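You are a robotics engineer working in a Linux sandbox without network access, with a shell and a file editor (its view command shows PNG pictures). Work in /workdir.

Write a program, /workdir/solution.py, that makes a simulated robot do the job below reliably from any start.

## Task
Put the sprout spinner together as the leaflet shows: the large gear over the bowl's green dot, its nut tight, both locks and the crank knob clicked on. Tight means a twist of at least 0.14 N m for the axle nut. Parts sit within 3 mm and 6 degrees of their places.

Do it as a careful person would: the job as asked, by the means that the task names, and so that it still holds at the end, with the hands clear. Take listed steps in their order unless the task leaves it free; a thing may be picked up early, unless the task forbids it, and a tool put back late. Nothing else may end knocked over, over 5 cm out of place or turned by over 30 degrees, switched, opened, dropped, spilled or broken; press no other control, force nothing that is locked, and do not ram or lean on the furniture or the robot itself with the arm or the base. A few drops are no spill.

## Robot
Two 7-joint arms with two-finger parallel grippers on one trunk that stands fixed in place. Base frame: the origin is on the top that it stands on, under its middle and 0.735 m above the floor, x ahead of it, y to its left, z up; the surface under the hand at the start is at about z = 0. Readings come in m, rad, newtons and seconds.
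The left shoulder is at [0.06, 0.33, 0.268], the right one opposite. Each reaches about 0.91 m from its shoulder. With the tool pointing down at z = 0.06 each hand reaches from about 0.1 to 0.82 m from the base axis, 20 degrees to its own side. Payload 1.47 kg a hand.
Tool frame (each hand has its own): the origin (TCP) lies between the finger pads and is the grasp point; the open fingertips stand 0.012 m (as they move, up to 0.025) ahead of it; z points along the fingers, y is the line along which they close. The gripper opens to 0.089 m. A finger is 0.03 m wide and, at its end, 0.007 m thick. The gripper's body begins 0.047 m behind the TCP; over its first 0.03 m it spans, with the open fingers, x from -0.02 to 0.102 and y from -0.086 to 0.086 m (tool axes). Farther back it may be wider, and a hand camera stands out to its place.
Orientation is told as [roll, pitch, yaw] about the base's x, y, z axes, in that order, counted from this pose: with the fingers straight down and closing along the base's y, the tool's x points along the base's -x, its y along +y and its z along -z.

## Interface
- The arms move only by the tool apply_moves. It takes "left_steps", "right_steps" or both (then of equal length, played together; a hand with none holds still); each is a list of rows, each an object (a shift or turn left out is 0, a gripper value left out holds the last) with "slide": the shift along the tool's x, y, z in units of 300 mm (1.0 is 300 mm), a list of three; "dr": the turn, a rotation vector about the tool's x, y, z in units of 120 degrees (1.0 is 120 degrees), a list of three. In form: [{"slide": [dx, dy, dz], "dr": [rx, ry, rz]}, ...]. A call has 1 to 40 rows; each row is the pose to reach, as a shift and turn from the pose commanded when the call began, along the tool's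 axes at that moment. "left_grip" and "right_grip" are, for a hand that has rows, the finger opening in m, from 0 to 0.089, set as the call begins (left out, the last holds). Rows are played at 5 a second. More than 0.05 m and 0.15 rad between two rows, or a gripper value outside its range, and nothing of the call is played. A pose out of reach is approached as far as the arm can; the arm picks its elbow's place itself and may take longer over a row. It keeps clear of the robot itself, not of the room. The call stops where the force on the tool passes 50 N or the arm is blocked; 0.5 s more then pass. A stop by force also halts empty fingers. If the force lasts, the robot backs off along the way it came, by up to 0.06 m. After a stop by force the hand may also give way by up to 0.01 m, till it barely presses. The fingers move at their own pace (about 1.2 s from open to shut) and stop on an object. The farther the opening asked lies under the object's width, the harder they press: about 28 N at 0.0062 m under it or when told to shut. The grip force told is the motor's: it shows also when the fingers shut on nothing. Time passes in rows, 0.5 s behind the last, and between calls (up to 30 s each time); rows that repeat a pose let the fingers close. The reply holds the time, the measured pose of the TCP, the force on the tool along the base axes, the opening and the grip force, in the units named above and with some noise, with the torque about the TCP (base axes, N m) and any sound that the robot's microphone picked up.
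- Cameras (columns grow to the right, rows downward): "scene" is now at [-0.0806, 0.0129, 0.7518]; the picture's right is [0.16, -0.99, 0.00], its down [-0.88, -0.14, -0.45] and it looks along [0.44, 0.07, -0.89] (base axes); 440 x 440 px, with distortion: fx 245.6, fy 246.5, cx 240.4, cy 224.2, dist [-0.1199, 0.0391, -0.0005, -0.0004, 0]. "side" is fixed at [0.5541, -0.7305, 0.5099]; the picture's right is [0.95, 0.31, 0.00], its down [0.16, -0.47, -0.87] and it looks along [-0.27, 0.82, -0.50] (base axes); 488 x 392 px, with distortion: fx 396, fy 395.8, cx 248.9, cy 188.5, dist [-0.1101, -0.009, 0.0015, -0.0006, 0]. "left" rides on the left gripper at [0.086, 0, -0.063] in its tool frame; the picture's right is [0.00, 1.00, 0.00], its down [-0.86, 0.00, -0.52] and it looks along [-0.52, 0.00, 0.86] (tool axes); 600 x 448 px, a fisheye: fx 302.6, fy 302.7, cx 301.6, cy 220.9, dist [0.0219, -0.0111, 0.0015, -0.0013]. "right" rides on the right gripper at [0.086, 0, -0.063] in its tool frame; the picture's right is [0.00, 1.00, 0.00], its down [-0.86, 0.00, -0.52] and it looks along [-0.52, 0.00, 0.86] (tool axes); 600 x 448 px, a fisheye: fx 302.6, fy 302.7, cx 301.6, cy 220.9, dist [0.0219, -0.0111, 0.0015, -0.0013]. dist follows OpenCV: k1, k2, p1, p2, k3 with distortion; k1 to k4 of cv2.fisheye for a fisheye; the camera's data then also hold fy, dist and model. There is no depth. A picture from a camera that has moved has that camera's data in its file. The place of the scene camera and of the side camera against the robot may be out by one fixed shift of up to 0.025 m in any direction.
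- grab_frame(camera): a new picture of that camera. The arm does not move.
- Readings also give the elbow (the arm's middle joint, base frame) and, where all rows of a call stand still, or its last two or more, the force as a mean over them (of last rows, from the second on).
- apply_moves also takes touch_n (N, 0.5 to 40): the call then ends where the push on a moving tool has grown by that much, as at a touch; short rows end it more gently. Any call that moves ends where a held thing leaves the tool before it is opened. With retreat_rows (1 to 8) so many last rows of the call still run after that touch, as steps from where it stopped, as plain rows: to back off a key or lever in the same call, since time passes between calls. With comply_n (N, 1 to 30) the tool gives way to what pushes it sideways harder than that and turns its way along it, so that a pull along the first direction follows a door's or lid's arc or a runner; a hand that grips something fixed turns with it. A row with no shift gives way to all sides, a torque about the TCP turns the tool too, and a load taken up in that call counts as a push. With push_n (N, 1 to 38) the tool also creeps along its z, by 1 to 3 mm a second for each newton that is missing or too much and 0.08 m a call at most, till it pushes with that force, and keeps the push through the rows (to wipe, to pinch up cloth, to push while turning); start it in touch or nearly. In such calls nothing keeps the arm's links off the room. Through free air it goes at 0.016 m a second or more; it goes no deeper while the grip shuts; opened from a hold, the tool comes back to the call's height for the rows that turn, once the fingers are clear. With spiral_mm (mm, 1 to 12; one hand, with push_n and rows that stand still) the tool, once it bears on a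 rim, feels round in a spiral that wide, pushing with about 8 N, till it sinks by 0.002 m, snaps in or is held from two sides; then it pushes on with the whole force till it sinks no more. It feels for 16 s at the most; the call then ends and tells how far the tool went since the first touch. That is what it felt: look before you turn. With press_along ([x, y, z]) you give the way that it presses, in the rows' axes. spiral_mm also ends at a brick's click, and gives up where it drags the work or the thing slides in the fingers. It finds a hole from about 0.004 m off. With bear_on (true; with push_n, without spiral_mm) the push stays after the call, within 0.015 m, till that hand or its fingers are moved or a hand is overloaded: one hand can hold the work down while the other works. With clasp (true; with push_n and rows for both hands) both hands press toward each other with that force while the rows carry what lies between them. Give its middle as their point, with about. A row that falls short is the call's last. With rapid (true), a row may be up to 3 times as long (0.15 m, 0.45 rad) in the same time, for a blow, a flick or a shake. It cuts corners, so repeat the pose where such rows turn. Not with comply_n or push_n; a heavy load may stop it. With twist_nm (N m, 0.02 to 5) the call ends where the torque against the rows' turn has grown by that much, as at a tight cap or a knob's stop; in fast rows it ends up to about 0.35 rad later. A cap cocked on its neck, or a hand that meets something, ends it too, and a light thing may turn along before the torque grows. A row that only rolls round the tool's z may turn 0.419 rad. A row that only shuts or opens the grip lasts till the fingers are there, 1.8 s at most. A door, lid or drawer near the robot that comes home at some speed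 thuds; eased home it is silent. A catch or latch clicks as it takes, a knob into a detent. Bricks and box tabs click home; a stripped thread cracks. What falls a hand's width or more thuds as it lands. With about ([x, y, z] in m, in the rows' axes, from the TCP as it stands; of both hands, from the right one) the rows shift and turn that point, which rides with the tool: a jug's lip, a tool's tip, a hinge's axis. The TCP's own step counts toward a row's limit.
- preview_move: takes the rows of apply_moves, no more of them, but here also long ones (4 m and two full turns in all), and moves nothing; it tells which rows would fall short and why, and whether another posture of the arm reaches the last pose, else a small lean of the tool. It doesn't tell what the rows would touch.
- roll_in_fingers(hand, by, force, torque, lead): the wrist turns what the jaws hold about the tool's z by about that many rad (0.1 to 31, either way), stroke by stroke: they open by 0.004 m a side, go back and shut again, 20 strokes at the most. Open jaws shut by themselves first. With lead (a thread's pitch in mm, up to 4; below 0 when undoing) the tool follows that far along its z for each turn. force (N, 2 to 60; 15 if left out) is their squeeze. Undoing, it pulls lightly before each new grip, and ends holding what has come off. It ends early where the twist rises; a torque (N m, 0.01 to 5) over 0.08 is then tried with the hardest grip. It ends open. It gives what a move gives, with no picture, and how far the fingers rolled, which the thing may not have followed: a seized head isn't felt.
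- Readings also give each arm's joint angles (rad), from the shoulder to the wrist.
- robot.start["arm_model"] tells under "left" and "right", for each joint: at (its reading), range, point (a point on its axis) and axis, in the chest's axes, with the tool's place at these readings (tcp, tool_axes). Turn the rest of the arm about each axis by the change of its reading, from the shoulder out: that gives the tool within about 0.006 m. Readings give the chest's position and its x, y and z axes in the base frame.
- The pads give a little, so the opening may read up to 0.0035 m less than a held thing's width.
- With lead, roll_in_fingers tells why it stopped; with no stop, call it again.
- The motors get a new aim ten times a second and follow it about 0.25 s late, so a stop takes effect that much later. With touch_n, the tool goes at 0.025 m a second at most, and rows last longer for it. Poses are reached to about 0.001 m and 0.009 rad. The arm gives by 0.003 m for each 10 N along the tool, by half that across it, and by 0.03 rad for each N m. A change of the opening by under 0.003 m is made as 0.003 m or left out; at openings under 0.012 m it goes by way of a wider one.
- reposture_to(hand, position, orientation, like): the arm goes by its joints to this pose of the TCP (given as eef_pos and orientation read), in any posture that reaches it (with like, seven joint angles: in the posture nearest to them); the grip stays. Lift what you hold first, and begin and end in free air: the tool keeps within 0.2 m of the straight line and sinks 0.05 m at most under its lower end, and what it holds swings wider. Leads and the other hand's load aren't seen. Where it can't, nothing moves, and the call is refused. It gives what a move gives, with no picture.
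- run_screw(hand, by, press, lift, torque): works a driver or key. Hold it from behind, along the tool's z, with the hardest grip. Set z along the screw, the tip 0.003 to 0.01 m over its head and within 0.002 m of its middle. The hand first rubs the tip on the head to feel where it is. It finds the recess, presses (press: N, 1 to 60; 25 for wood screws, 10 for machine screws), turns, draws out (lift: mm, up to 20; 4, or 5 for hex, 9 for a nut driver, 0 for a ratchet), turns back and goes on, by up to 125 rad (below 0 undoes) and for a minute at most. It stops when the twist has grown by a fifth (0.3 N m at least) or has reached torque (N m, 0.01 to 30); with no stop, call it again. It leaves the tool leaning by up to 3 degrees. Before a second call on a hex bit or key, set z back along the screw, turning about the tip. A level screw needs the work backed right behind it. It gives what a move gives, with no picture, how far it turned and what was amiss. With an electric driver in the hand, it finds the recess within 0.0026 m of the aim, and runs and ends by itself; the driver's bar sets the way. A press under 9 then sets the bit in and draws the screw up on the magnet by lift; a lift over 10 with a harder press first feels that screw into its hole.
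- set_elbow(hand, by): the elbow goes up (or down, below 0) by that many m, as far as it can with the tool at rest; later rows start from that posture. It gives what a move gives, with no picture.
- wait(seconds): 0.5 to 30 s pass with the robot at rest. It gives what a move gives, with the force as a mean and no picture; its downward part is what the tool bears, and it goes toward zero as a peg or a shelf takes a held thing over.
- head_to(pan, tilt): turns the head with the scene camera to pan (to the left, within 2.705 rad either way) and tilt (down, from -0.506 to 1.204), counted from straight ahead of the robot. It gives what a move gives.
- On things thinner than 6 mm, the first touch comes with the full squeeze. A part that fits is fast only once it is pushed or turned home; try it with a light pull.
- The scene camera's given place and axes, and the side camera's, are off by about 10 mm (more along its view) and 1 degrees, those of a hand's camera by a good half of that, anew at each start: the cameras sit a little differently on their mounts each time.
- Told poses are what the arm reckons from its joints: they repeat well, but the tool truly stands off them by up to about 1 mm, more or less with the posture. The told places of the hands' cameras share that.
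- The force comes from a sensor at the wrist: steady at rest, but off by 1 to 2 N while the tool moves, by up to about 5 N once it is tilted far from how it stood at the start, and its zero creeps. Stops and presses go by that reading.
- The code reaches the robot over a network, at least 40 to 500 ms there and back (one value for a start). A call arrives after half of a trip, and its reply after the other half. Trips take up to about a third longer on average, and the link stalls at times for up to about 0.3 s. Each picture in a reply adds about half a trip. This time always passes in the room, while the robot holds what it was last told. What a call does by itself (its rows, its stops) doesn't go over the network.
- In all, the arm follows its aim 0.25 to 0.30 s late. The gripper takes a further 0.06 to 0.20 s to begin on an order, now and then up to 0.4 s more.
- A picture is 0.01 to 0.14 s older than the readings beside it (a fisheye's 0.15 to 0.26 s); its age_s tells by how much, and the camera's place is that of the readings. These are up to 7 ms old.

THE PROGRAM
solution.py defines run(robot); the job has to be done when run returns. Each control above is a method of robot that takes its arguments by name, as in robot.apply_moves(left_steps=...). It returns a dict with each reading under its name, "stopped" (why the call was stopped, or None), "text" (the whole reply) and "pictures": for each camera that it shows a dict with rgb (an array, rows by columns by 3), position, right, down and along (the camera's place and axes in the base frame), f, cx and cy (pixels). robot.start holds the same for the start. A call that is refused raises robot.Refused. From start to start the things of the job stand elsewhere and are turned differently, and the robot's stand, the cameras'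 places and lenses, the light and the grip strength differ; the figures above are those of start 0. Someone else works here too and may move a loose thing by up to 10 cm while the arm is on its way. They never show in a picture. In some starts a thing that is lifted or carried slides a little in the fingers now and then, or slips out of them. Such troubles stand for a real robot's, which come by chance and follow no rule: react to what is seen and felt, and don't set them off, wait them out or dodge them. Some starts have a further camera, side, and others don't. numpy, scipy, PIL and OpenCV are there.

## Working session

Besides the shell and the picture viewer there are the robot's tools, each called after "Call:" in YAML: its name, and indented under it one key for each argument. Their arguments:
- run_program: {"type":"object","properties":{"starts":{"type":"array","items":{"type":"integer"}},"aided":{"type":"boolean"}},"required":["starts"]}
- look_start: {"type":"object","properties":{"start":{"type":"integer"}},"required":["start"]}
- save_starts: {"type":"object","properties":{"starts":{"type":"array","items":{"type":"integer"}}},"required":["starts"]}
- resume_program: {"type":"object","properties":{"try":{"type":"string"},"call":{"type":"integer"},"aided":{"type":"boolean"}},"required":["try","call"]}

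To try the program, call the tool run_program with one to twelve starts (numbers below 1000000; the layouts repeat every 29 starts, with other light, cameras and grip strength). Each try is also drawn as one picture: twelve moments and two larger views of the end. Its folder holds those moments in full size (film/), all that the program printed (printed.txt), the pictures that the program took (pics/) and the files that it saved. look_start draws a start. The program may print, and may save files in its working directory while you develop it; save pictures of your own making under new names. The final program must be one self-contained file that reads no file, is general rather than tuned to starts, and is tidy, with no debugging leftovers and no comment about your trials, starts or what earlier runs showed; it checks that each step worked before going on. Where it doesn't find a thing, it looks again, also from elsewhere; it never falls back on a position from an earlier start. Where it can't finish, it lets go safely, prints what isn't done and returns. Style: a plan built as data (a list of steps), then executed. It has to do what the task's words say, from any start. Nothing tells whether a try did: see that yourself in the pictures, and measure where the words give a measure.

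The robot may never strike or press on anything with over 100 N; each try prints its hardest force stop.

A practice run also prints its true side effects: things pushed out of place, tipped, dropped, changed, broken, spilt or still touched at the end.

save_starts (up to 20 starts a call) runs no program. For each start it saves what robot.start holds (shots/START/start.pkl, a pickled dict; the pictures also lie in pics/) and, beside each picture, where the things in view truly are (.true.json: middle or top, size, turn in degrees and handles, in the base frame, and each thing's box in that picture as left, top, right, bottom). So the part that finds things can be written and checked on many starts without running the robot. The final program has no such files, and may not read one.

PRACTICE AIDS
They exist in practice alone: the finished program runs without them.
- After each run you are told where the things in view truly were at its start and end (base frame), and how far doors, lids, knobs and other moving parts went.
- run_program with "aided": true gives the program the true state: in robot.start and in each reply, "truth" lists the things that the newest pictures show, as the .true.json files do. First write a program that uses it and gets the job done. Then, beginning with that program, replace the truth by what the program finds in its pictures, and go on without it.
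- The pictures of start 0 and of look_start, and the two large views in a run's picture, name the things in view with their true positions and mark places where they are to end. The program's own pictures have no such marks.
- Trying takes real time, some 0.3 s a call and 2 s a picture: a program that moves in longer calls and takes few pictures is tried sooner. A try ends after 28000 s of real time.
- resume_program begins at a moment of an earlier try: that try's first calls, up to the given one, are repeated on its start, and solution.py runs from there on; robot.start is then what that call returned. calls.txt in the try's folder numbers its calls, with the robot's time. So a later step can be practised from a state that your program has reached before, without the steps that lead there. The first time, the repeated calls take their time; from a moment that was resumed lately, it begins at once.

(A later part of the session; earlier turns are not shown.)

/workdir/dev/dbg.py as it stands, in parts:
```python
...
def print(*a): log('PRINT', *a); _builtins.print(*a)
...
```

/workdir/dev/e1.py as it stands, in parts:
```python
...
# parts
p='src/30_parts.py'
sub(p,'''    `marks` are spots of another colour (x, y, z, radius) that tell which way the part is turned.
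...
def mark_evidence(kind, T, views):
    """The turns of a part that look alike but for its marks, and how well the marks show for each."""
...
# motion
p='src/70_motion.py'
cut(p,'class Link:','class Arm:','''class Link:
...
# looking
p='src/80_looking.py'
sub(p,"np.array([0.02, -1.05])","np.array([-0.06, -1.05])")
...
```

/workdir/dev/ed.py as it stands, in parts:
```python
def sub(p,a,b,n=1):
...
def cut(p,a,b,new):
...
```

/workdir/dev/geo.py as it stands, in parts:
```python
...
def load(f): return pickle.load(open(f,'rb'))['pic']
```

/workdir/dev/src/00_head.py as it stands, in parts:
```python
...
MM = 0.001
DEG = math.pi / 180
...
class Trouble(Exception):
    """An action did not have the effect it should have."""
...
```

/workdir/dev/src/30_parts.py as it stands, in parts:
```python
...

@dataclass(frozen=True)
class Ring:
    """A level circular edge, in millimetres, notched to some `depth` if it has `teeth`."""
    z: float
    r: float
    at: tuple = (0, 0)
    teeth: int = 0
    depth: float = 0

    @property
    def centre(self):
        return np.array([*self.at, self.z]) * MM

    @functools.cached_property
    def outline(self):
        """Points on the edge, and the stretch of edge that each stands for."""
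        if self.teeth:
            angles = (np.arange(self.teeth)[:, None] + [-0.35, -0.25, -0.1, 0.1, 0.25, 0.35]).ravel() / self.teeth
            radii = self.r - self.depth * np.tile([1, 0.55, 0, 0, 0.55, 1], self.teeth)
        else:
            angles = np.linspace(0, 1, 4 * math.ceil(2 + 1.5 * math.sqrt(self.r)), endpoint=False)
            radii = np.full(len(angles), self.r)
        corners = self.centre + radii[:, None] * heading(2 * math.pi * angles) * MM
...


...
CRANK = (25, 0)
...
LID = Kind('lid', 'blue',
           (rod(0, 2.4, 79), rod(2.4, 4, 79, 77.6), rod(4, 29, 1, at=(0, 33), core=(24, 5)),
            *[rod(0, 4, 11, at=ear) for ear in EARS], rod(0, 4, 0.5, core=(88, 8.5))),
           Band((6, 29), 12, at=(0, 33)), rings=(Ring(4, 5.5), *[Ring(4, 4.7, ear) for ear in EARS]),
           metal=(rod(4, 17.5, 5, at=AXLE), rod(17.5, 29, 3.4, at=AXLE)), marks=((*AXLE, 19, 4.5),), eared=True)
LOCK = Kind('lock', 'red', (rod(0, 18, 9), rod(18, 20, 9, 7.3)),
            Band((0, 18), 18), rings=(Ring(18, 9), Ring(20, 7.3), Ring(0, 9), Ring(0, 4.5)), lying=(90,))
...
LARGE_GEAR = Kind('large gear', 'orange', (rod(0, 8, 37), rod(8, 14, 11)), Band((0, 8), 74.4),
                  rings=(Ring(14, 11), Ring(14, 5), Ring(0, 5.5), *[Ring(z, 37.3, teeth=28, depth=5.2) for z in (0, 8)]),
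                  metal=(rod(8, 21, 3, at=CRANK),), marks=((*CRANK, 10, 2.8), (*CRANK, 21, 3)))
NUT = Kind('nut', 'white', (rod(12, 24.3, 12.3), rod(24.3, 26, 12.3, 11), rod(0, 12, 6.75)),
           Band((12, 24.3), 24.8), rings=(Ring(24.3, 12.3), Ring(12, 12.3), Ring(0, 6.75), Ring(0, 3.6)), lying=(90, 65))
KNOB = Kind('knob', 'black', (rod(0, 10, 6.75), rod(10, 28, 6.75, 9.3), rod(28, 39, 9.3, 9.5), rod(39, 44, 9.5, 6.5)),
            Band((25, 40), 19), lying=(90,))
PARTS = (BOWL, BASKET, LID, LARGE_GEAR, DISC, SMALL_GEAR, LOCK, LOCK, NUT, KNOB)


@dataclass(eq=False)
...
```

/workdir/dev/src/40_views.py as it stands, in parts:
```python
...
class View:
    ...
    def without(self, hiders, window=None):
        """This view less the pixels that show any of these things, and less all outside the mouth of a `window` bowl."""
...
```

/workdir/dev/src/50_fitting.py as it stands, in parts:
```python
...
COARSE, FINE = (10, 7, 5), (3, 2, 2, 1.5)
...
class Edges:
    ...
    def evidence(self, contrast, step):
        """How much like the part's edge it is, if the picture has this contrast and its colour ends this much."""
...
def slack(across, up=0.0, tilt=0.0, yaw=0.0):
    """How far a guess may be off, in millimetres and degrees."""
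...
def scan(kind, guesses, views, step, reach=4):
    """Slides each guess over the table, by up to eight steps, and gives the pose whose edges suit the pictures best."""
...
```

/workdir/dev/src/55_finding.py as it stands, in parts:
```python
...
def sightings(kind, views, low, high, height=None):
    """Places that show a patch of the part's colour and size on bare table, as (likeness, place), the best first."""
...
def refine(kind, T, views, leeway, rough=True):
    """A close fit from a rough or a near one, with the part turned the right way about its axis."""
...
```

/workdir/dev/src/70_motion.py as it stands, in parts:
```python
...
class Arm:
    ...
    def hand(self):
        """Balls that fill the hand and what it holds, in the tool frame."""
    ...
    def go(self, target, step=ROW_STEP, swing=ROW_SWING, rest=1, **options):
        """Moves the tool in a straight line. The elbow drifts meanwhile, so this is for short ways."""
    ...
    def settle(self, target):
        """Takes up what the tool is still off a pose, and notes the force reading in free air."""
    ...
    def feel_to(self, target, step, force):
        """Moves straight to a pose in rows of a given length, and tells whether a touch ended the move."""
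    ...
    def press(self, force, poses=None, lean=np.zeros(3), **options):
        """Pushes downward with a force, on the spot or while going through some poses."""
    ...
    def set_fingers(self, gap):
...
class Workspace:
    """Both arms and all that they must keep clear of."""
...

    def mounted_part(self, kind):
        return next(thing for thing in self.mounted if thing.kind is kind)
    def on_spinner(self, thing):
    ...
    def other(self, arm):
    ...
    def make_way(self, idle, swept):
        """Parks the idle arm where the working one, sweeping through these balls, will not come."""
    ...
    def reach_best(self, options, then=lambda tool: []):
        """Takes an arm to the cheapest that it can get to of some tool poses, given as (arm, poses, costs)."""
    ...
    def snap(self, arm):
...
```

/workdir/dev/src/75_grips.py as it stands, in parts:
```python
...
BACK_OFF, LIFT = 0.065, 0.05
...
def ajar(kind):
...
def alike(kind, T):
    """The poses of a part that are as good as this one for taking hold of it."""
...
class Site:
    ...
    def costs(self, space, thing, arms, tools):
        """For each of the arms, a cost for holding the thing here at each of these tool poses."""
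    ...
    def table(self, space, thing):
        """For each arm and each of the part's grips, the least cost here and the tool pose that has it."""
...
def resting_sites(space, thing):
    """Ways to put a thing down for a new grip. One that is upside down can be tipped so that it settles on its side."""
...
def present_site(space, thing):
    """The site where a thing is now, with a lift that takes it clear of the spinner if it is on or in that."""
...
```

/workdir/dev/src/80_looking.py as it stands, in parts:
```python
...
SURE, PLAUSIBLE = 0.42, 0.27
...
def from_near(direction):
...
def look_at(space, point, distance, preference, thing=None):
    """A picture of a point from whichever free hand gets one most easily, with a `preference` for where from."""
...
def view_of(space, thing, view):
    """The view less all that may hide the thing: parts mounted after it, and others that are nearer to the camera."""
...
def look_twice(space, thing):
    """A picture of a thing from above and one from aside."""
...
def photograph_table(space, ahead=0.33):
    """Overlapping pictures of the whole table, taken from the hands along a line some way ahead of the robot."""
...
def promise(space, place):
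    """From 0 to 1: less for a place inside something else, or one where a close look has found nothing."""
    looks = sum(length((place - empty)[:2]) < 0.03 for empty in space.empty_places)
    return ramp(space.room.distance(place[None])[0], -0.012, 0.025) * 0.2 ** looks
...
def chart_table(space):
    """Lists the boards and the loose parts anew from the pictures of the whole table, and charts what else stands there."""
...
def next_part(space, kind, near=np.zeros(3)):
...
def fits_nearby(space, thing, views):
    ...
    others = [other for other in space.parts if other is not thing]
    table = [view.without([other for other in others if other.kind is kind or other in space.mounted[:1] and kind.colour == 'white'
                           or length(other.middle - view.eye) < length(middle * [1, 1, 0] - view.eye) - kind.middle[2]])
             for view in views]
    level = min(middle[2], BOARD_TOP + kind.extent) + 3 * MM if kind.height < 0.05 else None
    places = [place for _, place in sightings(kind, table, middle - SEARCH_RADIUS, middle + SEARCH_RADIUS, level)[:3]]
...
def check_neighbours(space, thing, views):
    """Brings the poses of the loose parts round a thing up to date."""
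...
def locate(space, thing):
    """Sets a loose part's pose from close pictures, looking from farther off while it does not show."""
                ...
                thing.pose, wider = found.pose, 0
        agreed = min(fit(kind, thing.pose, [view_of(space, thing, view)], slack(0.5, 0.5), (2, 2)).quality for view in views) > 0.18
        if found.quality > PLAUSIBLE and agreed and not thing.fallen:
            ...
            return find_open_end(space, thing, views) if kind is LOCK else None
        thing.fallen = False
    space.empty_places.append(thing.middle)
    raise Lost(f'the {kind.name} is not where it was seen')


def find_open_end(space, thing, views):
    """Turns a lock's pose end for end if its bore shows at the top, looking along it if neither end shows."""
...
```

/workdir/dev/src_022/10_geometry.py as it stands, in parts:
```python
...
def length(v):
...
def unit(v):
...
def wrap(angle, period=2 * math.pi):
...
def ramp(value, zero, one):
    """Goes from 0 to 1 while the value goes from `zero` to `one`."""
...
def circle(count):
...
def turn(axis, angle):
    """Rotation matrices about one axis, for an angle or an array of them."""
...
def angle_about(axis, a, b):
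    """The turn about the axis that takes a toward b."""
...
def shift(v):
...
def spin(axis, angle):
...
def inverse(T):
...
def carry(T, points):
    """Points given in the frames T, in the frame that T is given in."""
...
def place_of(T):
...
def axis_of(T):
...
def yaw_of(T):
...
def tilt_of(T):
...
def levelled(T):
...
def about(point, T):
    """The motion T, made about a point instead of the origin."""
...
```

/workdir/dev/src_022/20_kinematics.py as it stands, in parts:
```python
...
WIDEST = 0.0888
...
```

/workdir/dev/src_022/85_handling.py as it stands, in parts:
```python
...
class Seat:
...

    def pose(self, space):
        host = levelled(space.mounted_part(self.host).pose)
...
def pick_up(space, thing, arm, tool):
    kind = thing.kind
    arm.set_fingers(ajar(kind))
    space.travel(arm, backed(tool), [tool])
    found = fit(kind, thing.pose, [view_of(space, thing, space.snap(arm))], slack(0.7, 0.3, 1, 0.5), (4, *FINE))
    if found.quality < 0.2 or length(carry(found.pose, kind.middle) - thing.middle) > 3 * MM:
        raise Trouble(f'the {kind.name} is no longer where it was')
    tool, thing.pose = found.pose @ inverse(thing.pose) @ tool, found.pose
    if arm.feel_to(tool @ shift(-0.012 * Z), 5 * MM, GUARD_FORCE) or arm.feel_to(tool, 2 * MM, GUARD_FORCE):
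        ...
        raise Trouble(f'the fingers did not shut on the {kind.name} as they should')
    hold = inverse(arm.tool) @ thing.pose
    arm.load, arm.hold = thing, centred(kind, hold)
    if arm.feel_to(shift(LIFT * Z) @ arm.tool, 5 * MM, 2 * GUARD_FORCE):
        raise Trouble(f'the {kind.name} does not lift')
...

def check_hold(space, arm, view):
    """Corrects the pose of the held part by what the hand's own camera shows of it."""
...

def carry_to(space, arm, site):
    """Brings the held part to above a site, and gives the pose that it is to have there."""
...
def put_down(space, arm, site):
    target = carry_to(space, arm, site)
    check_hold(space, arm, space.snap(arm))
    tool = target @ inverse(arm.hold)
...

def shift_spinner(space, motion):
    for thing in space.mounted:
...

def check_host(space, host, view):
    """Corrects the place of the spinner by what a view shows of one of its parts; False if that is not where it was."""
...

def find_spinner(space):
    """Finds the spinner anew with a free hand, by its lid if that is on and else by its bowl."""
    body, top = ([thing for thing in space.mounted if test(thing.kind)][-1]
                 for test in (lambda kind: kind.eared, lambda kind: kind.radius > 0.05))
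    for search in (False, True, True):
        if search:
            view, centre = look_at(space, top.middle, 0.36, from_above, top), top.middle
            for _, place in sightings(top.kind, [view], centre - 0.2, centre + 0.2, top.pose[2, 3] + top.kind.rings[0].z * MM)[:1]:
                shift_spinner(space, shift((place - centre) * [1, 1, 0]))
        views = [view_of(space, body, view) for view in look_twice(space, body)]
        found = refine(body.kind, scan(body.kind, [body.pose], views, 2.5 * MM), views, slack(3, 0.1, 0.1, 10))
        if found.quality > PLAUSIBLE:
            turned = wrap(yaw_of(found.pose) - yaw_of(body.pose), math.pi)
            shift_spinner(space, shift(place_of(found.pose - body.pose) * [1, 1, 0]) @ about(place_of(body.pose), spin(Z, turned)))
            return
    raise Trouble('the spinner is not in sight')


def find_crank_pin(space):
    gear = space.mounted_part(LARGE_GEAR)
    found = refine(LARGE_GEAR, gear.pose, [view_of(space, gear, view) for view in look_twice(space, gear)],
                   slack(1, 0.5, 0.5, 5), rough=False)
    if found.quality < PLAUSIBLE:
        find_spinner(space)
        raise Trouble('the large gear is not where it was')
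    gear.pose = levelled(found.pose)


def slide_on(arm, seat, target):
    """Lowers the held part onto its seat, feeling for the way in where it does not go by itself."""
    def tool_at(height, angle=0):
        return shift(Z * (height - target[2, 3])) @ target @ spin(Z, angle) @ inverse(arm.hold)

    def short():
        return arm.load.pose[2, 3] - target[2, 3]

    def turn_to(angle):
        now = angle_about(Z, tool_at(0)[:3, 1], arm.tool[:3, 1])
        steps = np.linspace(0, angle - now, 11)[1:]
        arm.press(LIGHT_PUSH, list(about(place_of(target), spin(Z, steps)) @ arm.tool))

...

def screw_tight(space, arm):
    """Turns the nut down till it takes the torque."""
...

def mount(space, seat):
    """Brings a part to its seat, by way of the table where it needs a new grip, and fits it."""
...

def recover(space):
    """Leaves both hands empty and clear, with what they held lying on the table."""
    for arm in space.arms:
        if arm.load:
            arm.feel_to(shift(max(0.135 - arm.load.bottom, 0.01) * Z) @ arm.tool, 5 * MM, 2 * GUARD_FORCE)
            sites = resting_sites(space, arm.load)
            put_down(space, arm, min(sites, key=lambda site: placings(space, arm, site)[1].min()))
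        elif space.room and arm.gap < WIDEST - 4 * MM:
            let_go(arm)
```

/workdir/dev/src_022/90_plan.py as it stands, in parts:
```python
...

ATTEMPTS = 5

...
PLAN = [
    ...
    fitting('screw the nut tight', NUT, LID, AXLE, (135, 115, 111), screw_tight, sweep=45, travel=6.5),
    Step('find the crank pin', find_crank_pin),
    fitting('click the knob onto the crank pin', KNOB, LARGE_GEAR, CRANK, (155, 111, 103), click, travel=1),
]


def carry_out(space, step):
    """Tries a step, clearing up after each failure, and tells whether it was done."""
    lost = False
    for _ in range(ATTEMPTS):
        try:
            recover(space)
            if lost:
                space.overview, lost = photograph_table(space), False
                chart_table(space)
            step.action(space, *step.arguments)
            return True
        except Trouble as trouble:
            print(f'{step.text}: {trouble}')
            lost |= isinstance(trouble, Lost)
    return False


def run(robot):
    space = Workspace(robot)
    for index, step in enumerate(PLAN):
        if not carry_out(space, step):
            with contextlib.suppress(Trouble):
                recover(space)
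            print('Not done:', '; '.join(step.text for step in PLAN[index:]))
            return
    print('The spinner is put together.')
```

```bash
cd /workdir/dev; cat > e2.py <<'E'
from ed import *
p='src/80_looking.py'
cut(p,"    table = [view.without([other for other in others if other.kind is kind or other in space.mounted[:1]","    level = min(",'''    table = [view.without([other for other in others if other.kind is kind
                           or length(other.middle - view.eye) < length(middle - view.eye)]) for view in views]
''')
cut(p,"        agreed = min(fit(","    space.empty_places",'''        thing.fallen = False
        if found.quality > PLAUSIBLE and all(
                fit(kind, thing.pose, [view_of(space, thing, view)], slack(0.5, 0.5), (2, 2)).quality > 0.18 for view in views):
            check_neighbours(space, thing, views)
            return find_open_end(space, thing, views) if kind is LOCK else None
''')
p='src/85_handling.py'
cut(p,'@dataclass(frozen=True)\nclass Seat','    def pose(self','''@dataclass(frozen=True)
class Seat:
    """Where and how a part is fitted: on which `host`, and `at` which place of it in millimetres.

    `heights` are those of the part's foot above the table, in millimetres: where it clears all that is mounted, where
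    it may first touch, and where pushing lightly leaves it. `sweep` is how many degrees it is turned to and fro to
    find its way in. `finish` makes it fast and lets go of it, which takes it down by `travel` more.
    """
    kind: Kind
    host: Kind
    at: tuple
    heights: tuple
    finish: object
    sweep: float = 0
    travel: float = 0

    @property
    def tolerance(self):
        """How far off its height the part may seem, and still be in and not caught on something."""
        return min((self.heights[1] - self.heights[2]) / 2, 4.5) * MM

''')
sub(p,"slack(0.7, 0.3, 1, 0.5), (4, *FINE))\n    if found.quality < 0.2 or length(carry(found.pose, kind.middle) - thing.middle) > 3 * MM:",
      "slack(1, 0.3, 1, 0.5), (4, *FINE))\n    if found.quality < 0.2 or length(carry(found.pose, kind.middle) - thing.middle) > 4 * MM:")
sub(p,'''    kind = thing.kind
    arm.set_fingers(ajar(kind))
''','''    kind, grip, lift = thing.kind, inverse(thing.pose) @ tool, present_site(space, thing).lift
    arm.set_fingers(ajar(kind))
''')
sub(p,"tool, thing.pose = found.pose @ inverse(thing.pose) @ tool, found.pose","tool, thing.pose = found.pose @ grip, found.pose")
sub(p,'''    hold = inverse(arm.tool) @ thing.pose
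    arm.load, arm.hold = thing, centred(kind, hold)
    if arm.feel_to(shift(LIFT * Z)''','''    arm.load, arm.hold, arm.grip = thing, centred(kind, inverse(arm.tool) @ thing.pose), grip
    if arm.feel_to(shift(lift * Z)''')
cut(p,'def check_hold','def carry_to','''def check_hold(arm, view):
    """Corrects the pose of the held part by what the hand's own camera shows of it, by much only on good evidence."""
    thing, closing = arm.load, arm.tool[:3, 1]
    axes = np.c_[np.cross(closing, axis_of(thing.pose)), closing, axis_of(thing.pose)]
    near, far = (fit(thing.kind, thing.pose, [view], leeway * ([MM] * 3 + [DEG] * 3) + 1e-6, reaches, axes) for leeway, reaches in (
        (np.array([0.7, 0.1, 0.8, 0.1, 1, 2 * bool(thing.kind.teeth)]), (4, *FINE)),
        (np.array([1.5, 0.1, 4, 0.1, 4, 2 * bool(thing.kind.teeth)]), (12, 8, 5, *FINE))))
    found = far if far.quality > 1.3 * near.quality else near
    if found.quality > PLAUSIBLE:
        thing.pose, arm.hold = found.pose, inverse(arm.tool) @ found.pose


def placings(space, arm, site):
    """The poses that the held part may have at a site, and a cost for each."""
    kind = arm.load.kind
    frames = alike(kind, site.pose)
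    if kind not in (LID, LARGE_GEAR):
        frames = frames @ spin(Z, angle_about(Z, arm.grip[:3, 1], Y))
    return frames, site.costs(space, arm.load, [arm], frames @ arm.grip)[0]


''')
sub(p,"    check_hold(space, arm, space.snap(arm))","    check_hold(arm, space.snap(arm))")
cut(p,'def check_host','def find_spinner','''def spinner_body(space):
    """The part to know the spinner's place by: its lid if that is on, and else its bowl."""
    return [thing for thing in space.mounted if thing.kind.eared][-1]


def check_spinner(space, view):
    """Corrects the place of the spinner by what a view shows of it; False if it is not where it was."""
    body = spinner_body(space)
    found = fit(body.kind, body.pose, [view_of(space, body, view)], slack(1.5, 0.1, 0.1, 0.5), (5, *FINE))
    if found.quality < 1.2 * PLAUSIBLE or found.share_seen < 0.1:
        return False
    move_spinner(space, found.pose)
    return True


''')
cut(p,'def shift_spinner','def spinner_body','''def move_spinner(space, T):
    """Slides and turns all that is mounted so that the spinner's body comes to a pose, or to that pose turned round."""
    body = spinner_body(space).pose
    motion = shift(place_of(T - body) * [1, 1, 0]) @ about(place_of(body), spin(Z, wrap(yaw_of(T) - yaw_of(body), math.pi)))
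    for thing in space.mounted:
        thing.pose = motion @ thing.pose


''')
cut(p,'def find_spinner','def screw_tight','''def find_spinner(space):
    """Finds the spinner anew with a free hand."""
    body, top = spinner_body(space), [thing for thing in space.mounted if thing.kind.radius > 0.05][-1]
    for search in (False, True, True):
        if search:
            view, centre = look_at(space, top.middle, 0.36, from_above, top), top.middle
            for _, place in sightings(top.kind, [view], centre - 0.2, centre + 0.2, top.pose[2, 3] + top.kind.rings[0].z * MM)[:1]:
                move_spinner(space, shift(place - centre) @ body.pose)
        views = [view_of(space, body, view) for view in look_twice(space, body)]
        found = refine(body.kind, scan(body.kind, [body.pose], views, 2.5 * MM), views, slack(3, 0.1, 0.1, 10))
        if found.quality > PLAUSIBLE:
            return move_spinner(space, found.pose)
    raise Trouble('the spinner is not in sight')


def find_crank_pin(space):
    """Sets the turn of the large gear from pictures that show its crank pin beyond doubt."""
    gear, views = space.mounted_part(LARGE_GEAR), []
    for lean in (0.15, 0, 0.35, -0.3):
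        view = look_at(space, carry(gear.pose, np.r_[CRANK, 21] * MM), 0.16, from_near(Z + lean * gear.pose[:3, 0]), gear)
        views.append(view_of(space, gear, view))
        found = refine(LARGE_GEAR, gear.pose, views, slack(1, 0.5, 0.5, 5), rough=False)
        if found.quality < PLAUSIBLE:
            find_spinner(space)
            views.clear()
            continue
        second, best = np.sort(mark_evidence(LARGE_GEAR, found.pose, views)[1])[-2:]
        if best > max(1.5, 1.4 * second):
            gear.pose = levelled(found.pose)
            return
    if not space.on_spinner(next_part(space, KNOB)):
        raise Trouble('the crank pin does not show')


def slide_on(arm, seat, target):
    """Lowers the held part onto its seat, feeling for the way in where it does not go by itself; False if there is none."""
    def tool_at(height):
        return shift(Z * (height - target[2, 3])) @ target @ inverse(arm.hold)

    def short():
        return arm.load.pose[2, 3] - target[2, 3]

    def turn_to(angle):
        now = angle_about(Z, tool_at(0)[:3, 1], arm.tool[:3, 1])
        arm.press(LIGHT_PUSH, list(about(place_of(target), spin(Z, np.linspace(0, angle - now, 11)[1:])) @ arm.tool))

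    ready = tool_at(seat.heights[1] * MM + 4 * MM)
    arm.go(tool_at(arm.load.pose[2, 3]))
    if arm.feel_to(ready, 5 * MM, GUARD_FORCE):
        return False
    arm.settle(ready)
    arm.feel_to(tool_at(target[2, 3] - MM), MM, 3)
    turning = [functools.partial(turn_to, share * seat.sweep * DEG) for share in (0.5, 1, 0.3, -0.4, -1, 0) if seat.kind.teeth]
    spiral = functools.partial(arm.press, 10, spiral_mm=4)
    for tactic in [functools.partial(arm.press, LIGHT_PUSH), *turning, spiral, *turning]:
        before = short()
        tactic()
        while -7 * MM < short() < before - 1.5 * MM:
            before = short()
            arm.press(LIGHT_PUSH)
        if short() < seat.tolerance:
            return short() > -7 * MM
    return False


def rest(space, arm):
    arm.press(8)
    let_go(arm)


def push_till_click(space, arm, thing, forces):
    """Pushes ever harder till one more part has clicked on. The push leans toward the arm's base, since the arm gives
    outward, and toward the middle of the bowl, which would else tip."""
    outward = (thing.middle - space.mounted[0].middle) * [1, 1, 0]
    lean = 0.2 * arm.tool[2, 2] * unit((thing.middle - arm.base) * [1, 1, 0]) - 0.15 * unit(outward) * ramp(length(outward), 0.06, 0.09)
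    before = space.link.clicks
    for force in forces:
        if space.link.clicks <= before:
            arm.press(force, lean=lean)


def push_with_fingertips(space, thing):
    tools = pose(turn(Z, circle(24)) @ FINGERS_DOWN, carry(thing.pose, thing.kind.height * Z) + (fingertip(0) + 0.035) * Z)
    arm = space.reach_best([(arm, tools, 0) for arm in space.arms], then=lambda tool: [shift(-0.035 * Z) @ tool])
    start = min(tools, key=arm.miss)
    arm.set_fingers(0)
    arm.settle(start)
    if arm.feel_to(shift(-0.04 * Z) @ start, 2 * MM, 3):
        push_till_click(space, arm, thing, (18, 25, 33))
    arm.go(start)
    arm.set_fingers(WIDEST)


def click(space, arm):
    """Pushes the part home: in the grip, and then with the shut fingertips on its top if it is not fast."""
    thing, wanted = arm.load, space.clicks_wanted + 1
    if space.link.clicks < wanted:
        push_till_click(space, arm, thing, (14, 18, 22))
    let_go(arm)
    for _ in range(2):
        if space.link.clicks < wanted:
            push_with_fingertips(space, thing)
    if space.link.clicks < wanted:
        raise Trouble(f'the {thing.kind.name} does not click')


def secure(space):
    """Clicks on again any part that was heard to pop off."""
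    for thing in [thing for thing in space.mounted if thing.kind in CLICKING] * 2:
        if space.link.clicks < space.clicks_wanted:
            push_with_fingertips(space, thing)
    if space.link.clicks < space.clicks_wanted:
        raise Trouble('a part that was clicked on has come loose')


''')
cut(p,'def mount(','def recover','''def fetch(space, seat):
    """Gets a part into a hand with a grip that suits its seat, by way of the table where it needs a new grip."""
    thing = next_part(space, seat.kind, place_of(seat.pose(space)))
    for _ in range(4):
        locate(space, thing)
        seat_site = seat.site(space)
        arm, tool, site = next_move(space, thing, seat_site)
        pick_up(space, thing, arm, tool)
        if site is seat_site:
            return arm
        put_down(space, arm, site)
    raise Trouble(f'the {seat.kind.name} was put down too often')


def aim(space, arm, seat):
    """Brings the held part to above its seat, checks on both, and gives the pose that the part is to have."""
    for searched in (False, True):
        target = inverse(seat.pose(space)) @ carry_to(space, arm, seat.site(space))
        view = space.snap(arm)
        check_hold(arm, view)
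        if check_spinner(space, view) or searched:
            return seat.pose(space) @ target
        find_spinner(space)


def lift_clear(arm):
    arm.feel_to(shift(max(0.135 - arm.load.bottom, 0.01) * Z) @ arm.tool, 5 * MM, 2 * GUARD_FORCE)


def mount(space, seat):
    """Brings a part to its seat, fits it and checks it."""
    secure(space)
    if seat.kind is KNOB:
        find_crank_pin(space)
    arm = fetch(space, seat)
    thing = arm.load
    for _ in range(2):
        if slide_on(arm, seat, aim(space, arm, seat)):
            seat.finish(space, arm)
            return inspect(space, thing, seat)
        lift_clear(arm)
    raise Trouble(f'the {seat.kind.name} does not go onto its seat')


def withdraw(space):
    """Takes both hands well away from the spinner."""
    secure(space)
    for arm in space.arms:
        if not space.make_way(arm, np.array([[*space.mounted[0].middle, 0.16]])):
            print(f'The {arm.name} hand stays near the spinner.')


''')
cut(p,'def recover',None,'''def recover(space):
    """Leaves both hands empty and clear, with what they held lying on the table."""
    for arm in space.arms:
        if arm.load:
            lift_clear(arm)
            put_down(space, arm, min(resting_sites(space, arm.load),
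                                     key=lambda site: placings(space, arm, site)[1].min() + 2 * tilt_of(site.pose)))
        elif space.room and arm.gap < WIDEST - 4 * MM:
            let_go(arm)


def give_up(space):
    """Sets down whatever is still held: on a free spot or else straight below."""
    with contextlib.suppress(Exception):
        recover(space)
    for arm in space.arms:
        if arm.load:
            with contextlib.suppress(Trouble):
                arm.feel_to(shift(-arm.load.bottom * Z) @ arm.tool, 3 * MM, 3)
                let_go(arm)
''')
sub('src/30_parts.py',"LOCK, LOCK, NUT, KNOB)\n","LOCK, LOCK, NUT, KNOB)\nCLICKING = (LOCK, KNOB)\n")
sub('src/70_motion.py','''    def mounted_part(self''','''    @property
    def clicks_wanted(self):
        return sum(thing.kind in CLICKING for thing in self.mounted)

    def mounted_part(self''')
p='src/90_plan.py'
sub(p,"ATTEMPTS = 5","ATTEMPTS = 7\nSEARCH_LINES = (0.33, 0.2, 0.42)")
sub(p,"    Step('find the crank pin', find_crank_pin),\n","")
sub(p,"(155, 111, 103), click, travel=1),\n","(155, 111, 99.5), click, travel=1.5),\n    Step('take the hands clear', withdraw),\n")
cut(p,'def carry_out',None,'''def carry_out(space, step):
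    """Tries a step, clearing up after each failure and searching the table for what is lost. Tells whether it was done."""
    lost, lines = False, itertools.cycle(SEARCH_LINES)
    for _ in range(ATTEMPTS):
        try:
            recover(space)
            if lost:
                space.overview, lost = photograph_table(space, next(lines)), False
                chart_table(space)
            step.action(space, *step.arguments)
            return True
        except Exception as trouble:
            print(f'{step.text}: {trouble}')
            lost |= isinstance(trouble, Lost)
    return False


def run(robot):
    space = Workspace(robot)
    for index, step in enumerate(PLAN):
        if not carry_out(space, step):
            give_up(space)
            print('Not done:', '; '.join(step.text for step in PLAN[index:]))
            return
    print('The spinner is put together.')
''')
E
python e2.py && python -c "import S"; cat t40.py
```

```text
exec(open('/workdir/dev/S.py').read())
from mock import Mock
import traceback
G=globals()
BYNAME={k.name:k for k in PARTS}
class M(Mock):
    def apply_moves(s,**k):
        r=Mock.apply_moves(s,**k); r['stopped']=None
        for h in s.c:
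            if k.get(h+'_grip')==0: r[h+'_finger_gap']=s.width
        return r
    def reposture_to(s,**k): r=Mock.reposture_to(s,**k); r['stopped']=None; return r
    def grab_frame(s,camera): return Mock.grab_frame(s,camera)
def world(n):
    d=pickle.load(open(f'/tmp/world_{n}.pkl','rb')); m=M(G,d['st']); w=Workspace(m)
    w.parts=[Thing(BYNAME[k],T) for k,T in d['parts']]; w.boards=[Thing(Kind('board','board',(rod(0,10,.5,core=c),)),T) for c,T in d['boards']]
    w.room=Room.__new__(Room); w.room.heights,w.room.table=d['heights'],d['table']
    w.room.field=(ndimage.distance_transform_edt(d['heights'][...,None]<=np.arange(0,TALLEST+.2,CELL))-.5)*CELL
    w.mounted=[next(t for t in w.parts if t.kind is BOWL)]
    return m,w
class FV:
    def __init__(s,arm): s.eye=place_of(arm.tool@arm.lens)
Workspace.snap=lambda w,arm: FV(arm)
def view_of(space,thing,view): return view
def locate(space,thing):
    if getattr(thing,'put',0) and tilt_of(thing.pose)>100*DEG: thing.pose=about(thing.middle,spin(np.cross(axis_of(thing.pose),Z),tilt_of(thing.pose)-math.pi/2))@thing.pose
    if getattr(thing,'put',0): thing.pose=shift(Z*(ground_at(space.boards,thing.middle)-thing.bottom))@thing.pose
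    look_twice(space,thing); space.link.robot.width=shut(thing.kind)
pd=put_down
def put_down(space,arm,site): arm.load.put=1; pd(space,arm,site)
def fit(kind,T,*a,**k): return Fit(T,.5,1)
def slide_on(arm,seat,target): arm.go(target@inverse(arm.hold))
def inspect(space,thing,seat): space.mounted.append(thing); look_twice(space,thing); return True
def lean(kind,G): return f'{math.atan2(-(G[:3,2]@np.cross(G[:3,1],Z)),-G[2,2])/DEG:.0f}'
nm=next_move
def next_move(space,thing,seat):
    t0=time.time(); arm,tool,site=nm(space,thing,seat); g=inverse(thing.pose)@tool; k=thing.kind
    c=carry(inverse(g),np.array([*k.band.at,np.mean(k.band.z)])*MM)
    OUT.append(f"{k.name[:5]}:{arm.name[0]} a{lean(k,g)} u{c[0]*1000:.0f} d{(fingertip(shut(k))-c[2])*1000:.0f} t{tilt_of(tool@spin(X,math.pi))/DEG:.0f}"+('' if site is seat else f' RELAY{tilt_of(site.pose)/DEG:.0f}')+(f' [{time.time()-t0:.0f}s]' if time.time()-t0>3 else ''))
    return arm,tool,site
tr=Workspace.travel
def travel(s,arm,target,then=()):
    try: tr(s,arm,target,then)
    except Trouble as e:
        goal=arm.chain.posture(target)
        if goal is not None and os.environ.get('V'):
            print('travel failed',e,OUT[-1:],'load',arm.load and arm.load.kind.name,arm.q.round(2),goal.round(2),'ends',s.posture_clearance(arm,np.array([arm.q,goal])))
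            print('  routes',np.array([s.route_clearance(arm,st)*1000 for st in arm.routes(goal)]).round().astype(int))
        raise
Workspace.travel=travel
if __name__=='__main__':
  for n in map(int,sys.argv[1:]):
    m,w=world(n); OUT=[]; t0=time.time()
    for step in [s for s in PLAN if s.action is mount]:
        seat=copy.copy(step.arguments[0]); up=seat.finish is screw_tight
        for a in range(3):
            try:
                fin=seat.finish; s2=Seat(seat.kind,seat.host,seat.at,seat.heights,rest,seat.sweep,seat.travel)
                object.__setattr__(s2,'site',seat.site); mount(w,s2); break
            except Trouble as e:
                OUT.append(f'!!{e}'); recover(w)
        else: break
    print(n,f'sim {m.r["time"]:.0f} cpu {time.time()-t0:.0f}',' | '.join(OUT), 'setbacks',len(w.setbacks))
```

```bash
cd /workdir; wc -l dev/src/*.py; ls dev; cat dev/build.py dev/S.py dev/ed.py
```

```text
    35 dev/src/00_head.py
   170 dev/src/10_geometry.py
   118 dev/src/20_kinematics.py
   146 dev/src/30_parts.py
   138 dev/src/40_views.py
   174 dev/src/50_fitting.py
   174 dev/src/55_finding.py
    64 dev/src/60_room.py
   336 dev/src/70_motion.py
   173 dev/src/75_grips.py
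   255 dev/src/80_looking.py
   360 dev/src/85_handling.py
    59 dev/src/90_plan.py
  2202 total
D.py
E.py
L.py
S.py
T.py
U.py
build.py
c1.py
cal0.pkl
cal0l.pkl
calls.py
dbg.py
e1.py
e10.py
e11.py
e12.py
e13.py
e14.py
e2.py
e20.py
e21.py
e3.py
e4.py
e5.py
e6.py
e7.py
e8.py
e9.py
ed.py
geo.py
kin.py
m2.py
m3.py
m4.py
meas.py
mock.py
mont.py
pp.sh
pv.py
rec.py
src
src_022
t10.py
t11.py
t12.py
t13.py
t14.py
t15.py
t16.py
t17.py
t18.py
t19.py
t2.py
t20.py
t21.py
t22.py
t23.py
t24.py
t25.py
t26.py
t27.py
t28.py
t29.py
t3.py
t30.py
t31.py
t32.py
t33.py
t34.py
t35.py
t4.py
t40.py
t41.py
t42.py
t43.py
t44.py
t5.py
t50.py
t51.py
t52.py
t53.py
t54.py
t55.py
t56.py
t57.py
t6.py
truths.py
vz.py
worlds.py
xlib.py
xlib2.py
import sys,glob,os
def source(extra=()):
    files=sorted(glob.glob('/workdir/dev/src/[0-9]*.py'))
    return '\n\n'.join(open(f).read() for f in files+list(extra))
if __name__=='__main__':
    s=source(sys.argv[1:]); open('/workdir/solution.py','w').write(s); compile(s,'solution.py','exec'); print(len(s.split('\n')),'lines')
import glob as _g
for _f in sorted(_g.glob('/workdir/dev/src/[0-9]*.py')): exec(compile(open(_f).read(),_f,'exec'))
import pickle, sys, time, glob, os
np.set_printoptions(precision=3,suppress=True,linewidth=220)
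def start(s): return pickle.load(open(f'/workdir/shots/{s}/start.pkl','rb'))
def sub(p,a,b,n=1):
    p='/workdir/dev/'+p; s=open(p).read(); assert s.count(a)>=1,(p,a); open(p,'w').write(s.replace(a,b) if n==0 else s.replace(a,b,n))
def cut(p,a,b,new):
    p='/workdir/dev/'+p; s=open(p).read(); i=s.index(a); j=s.index(b,i+1) if b else len(s); open(p,'w').write(s[:i]+new+s[j:])
```

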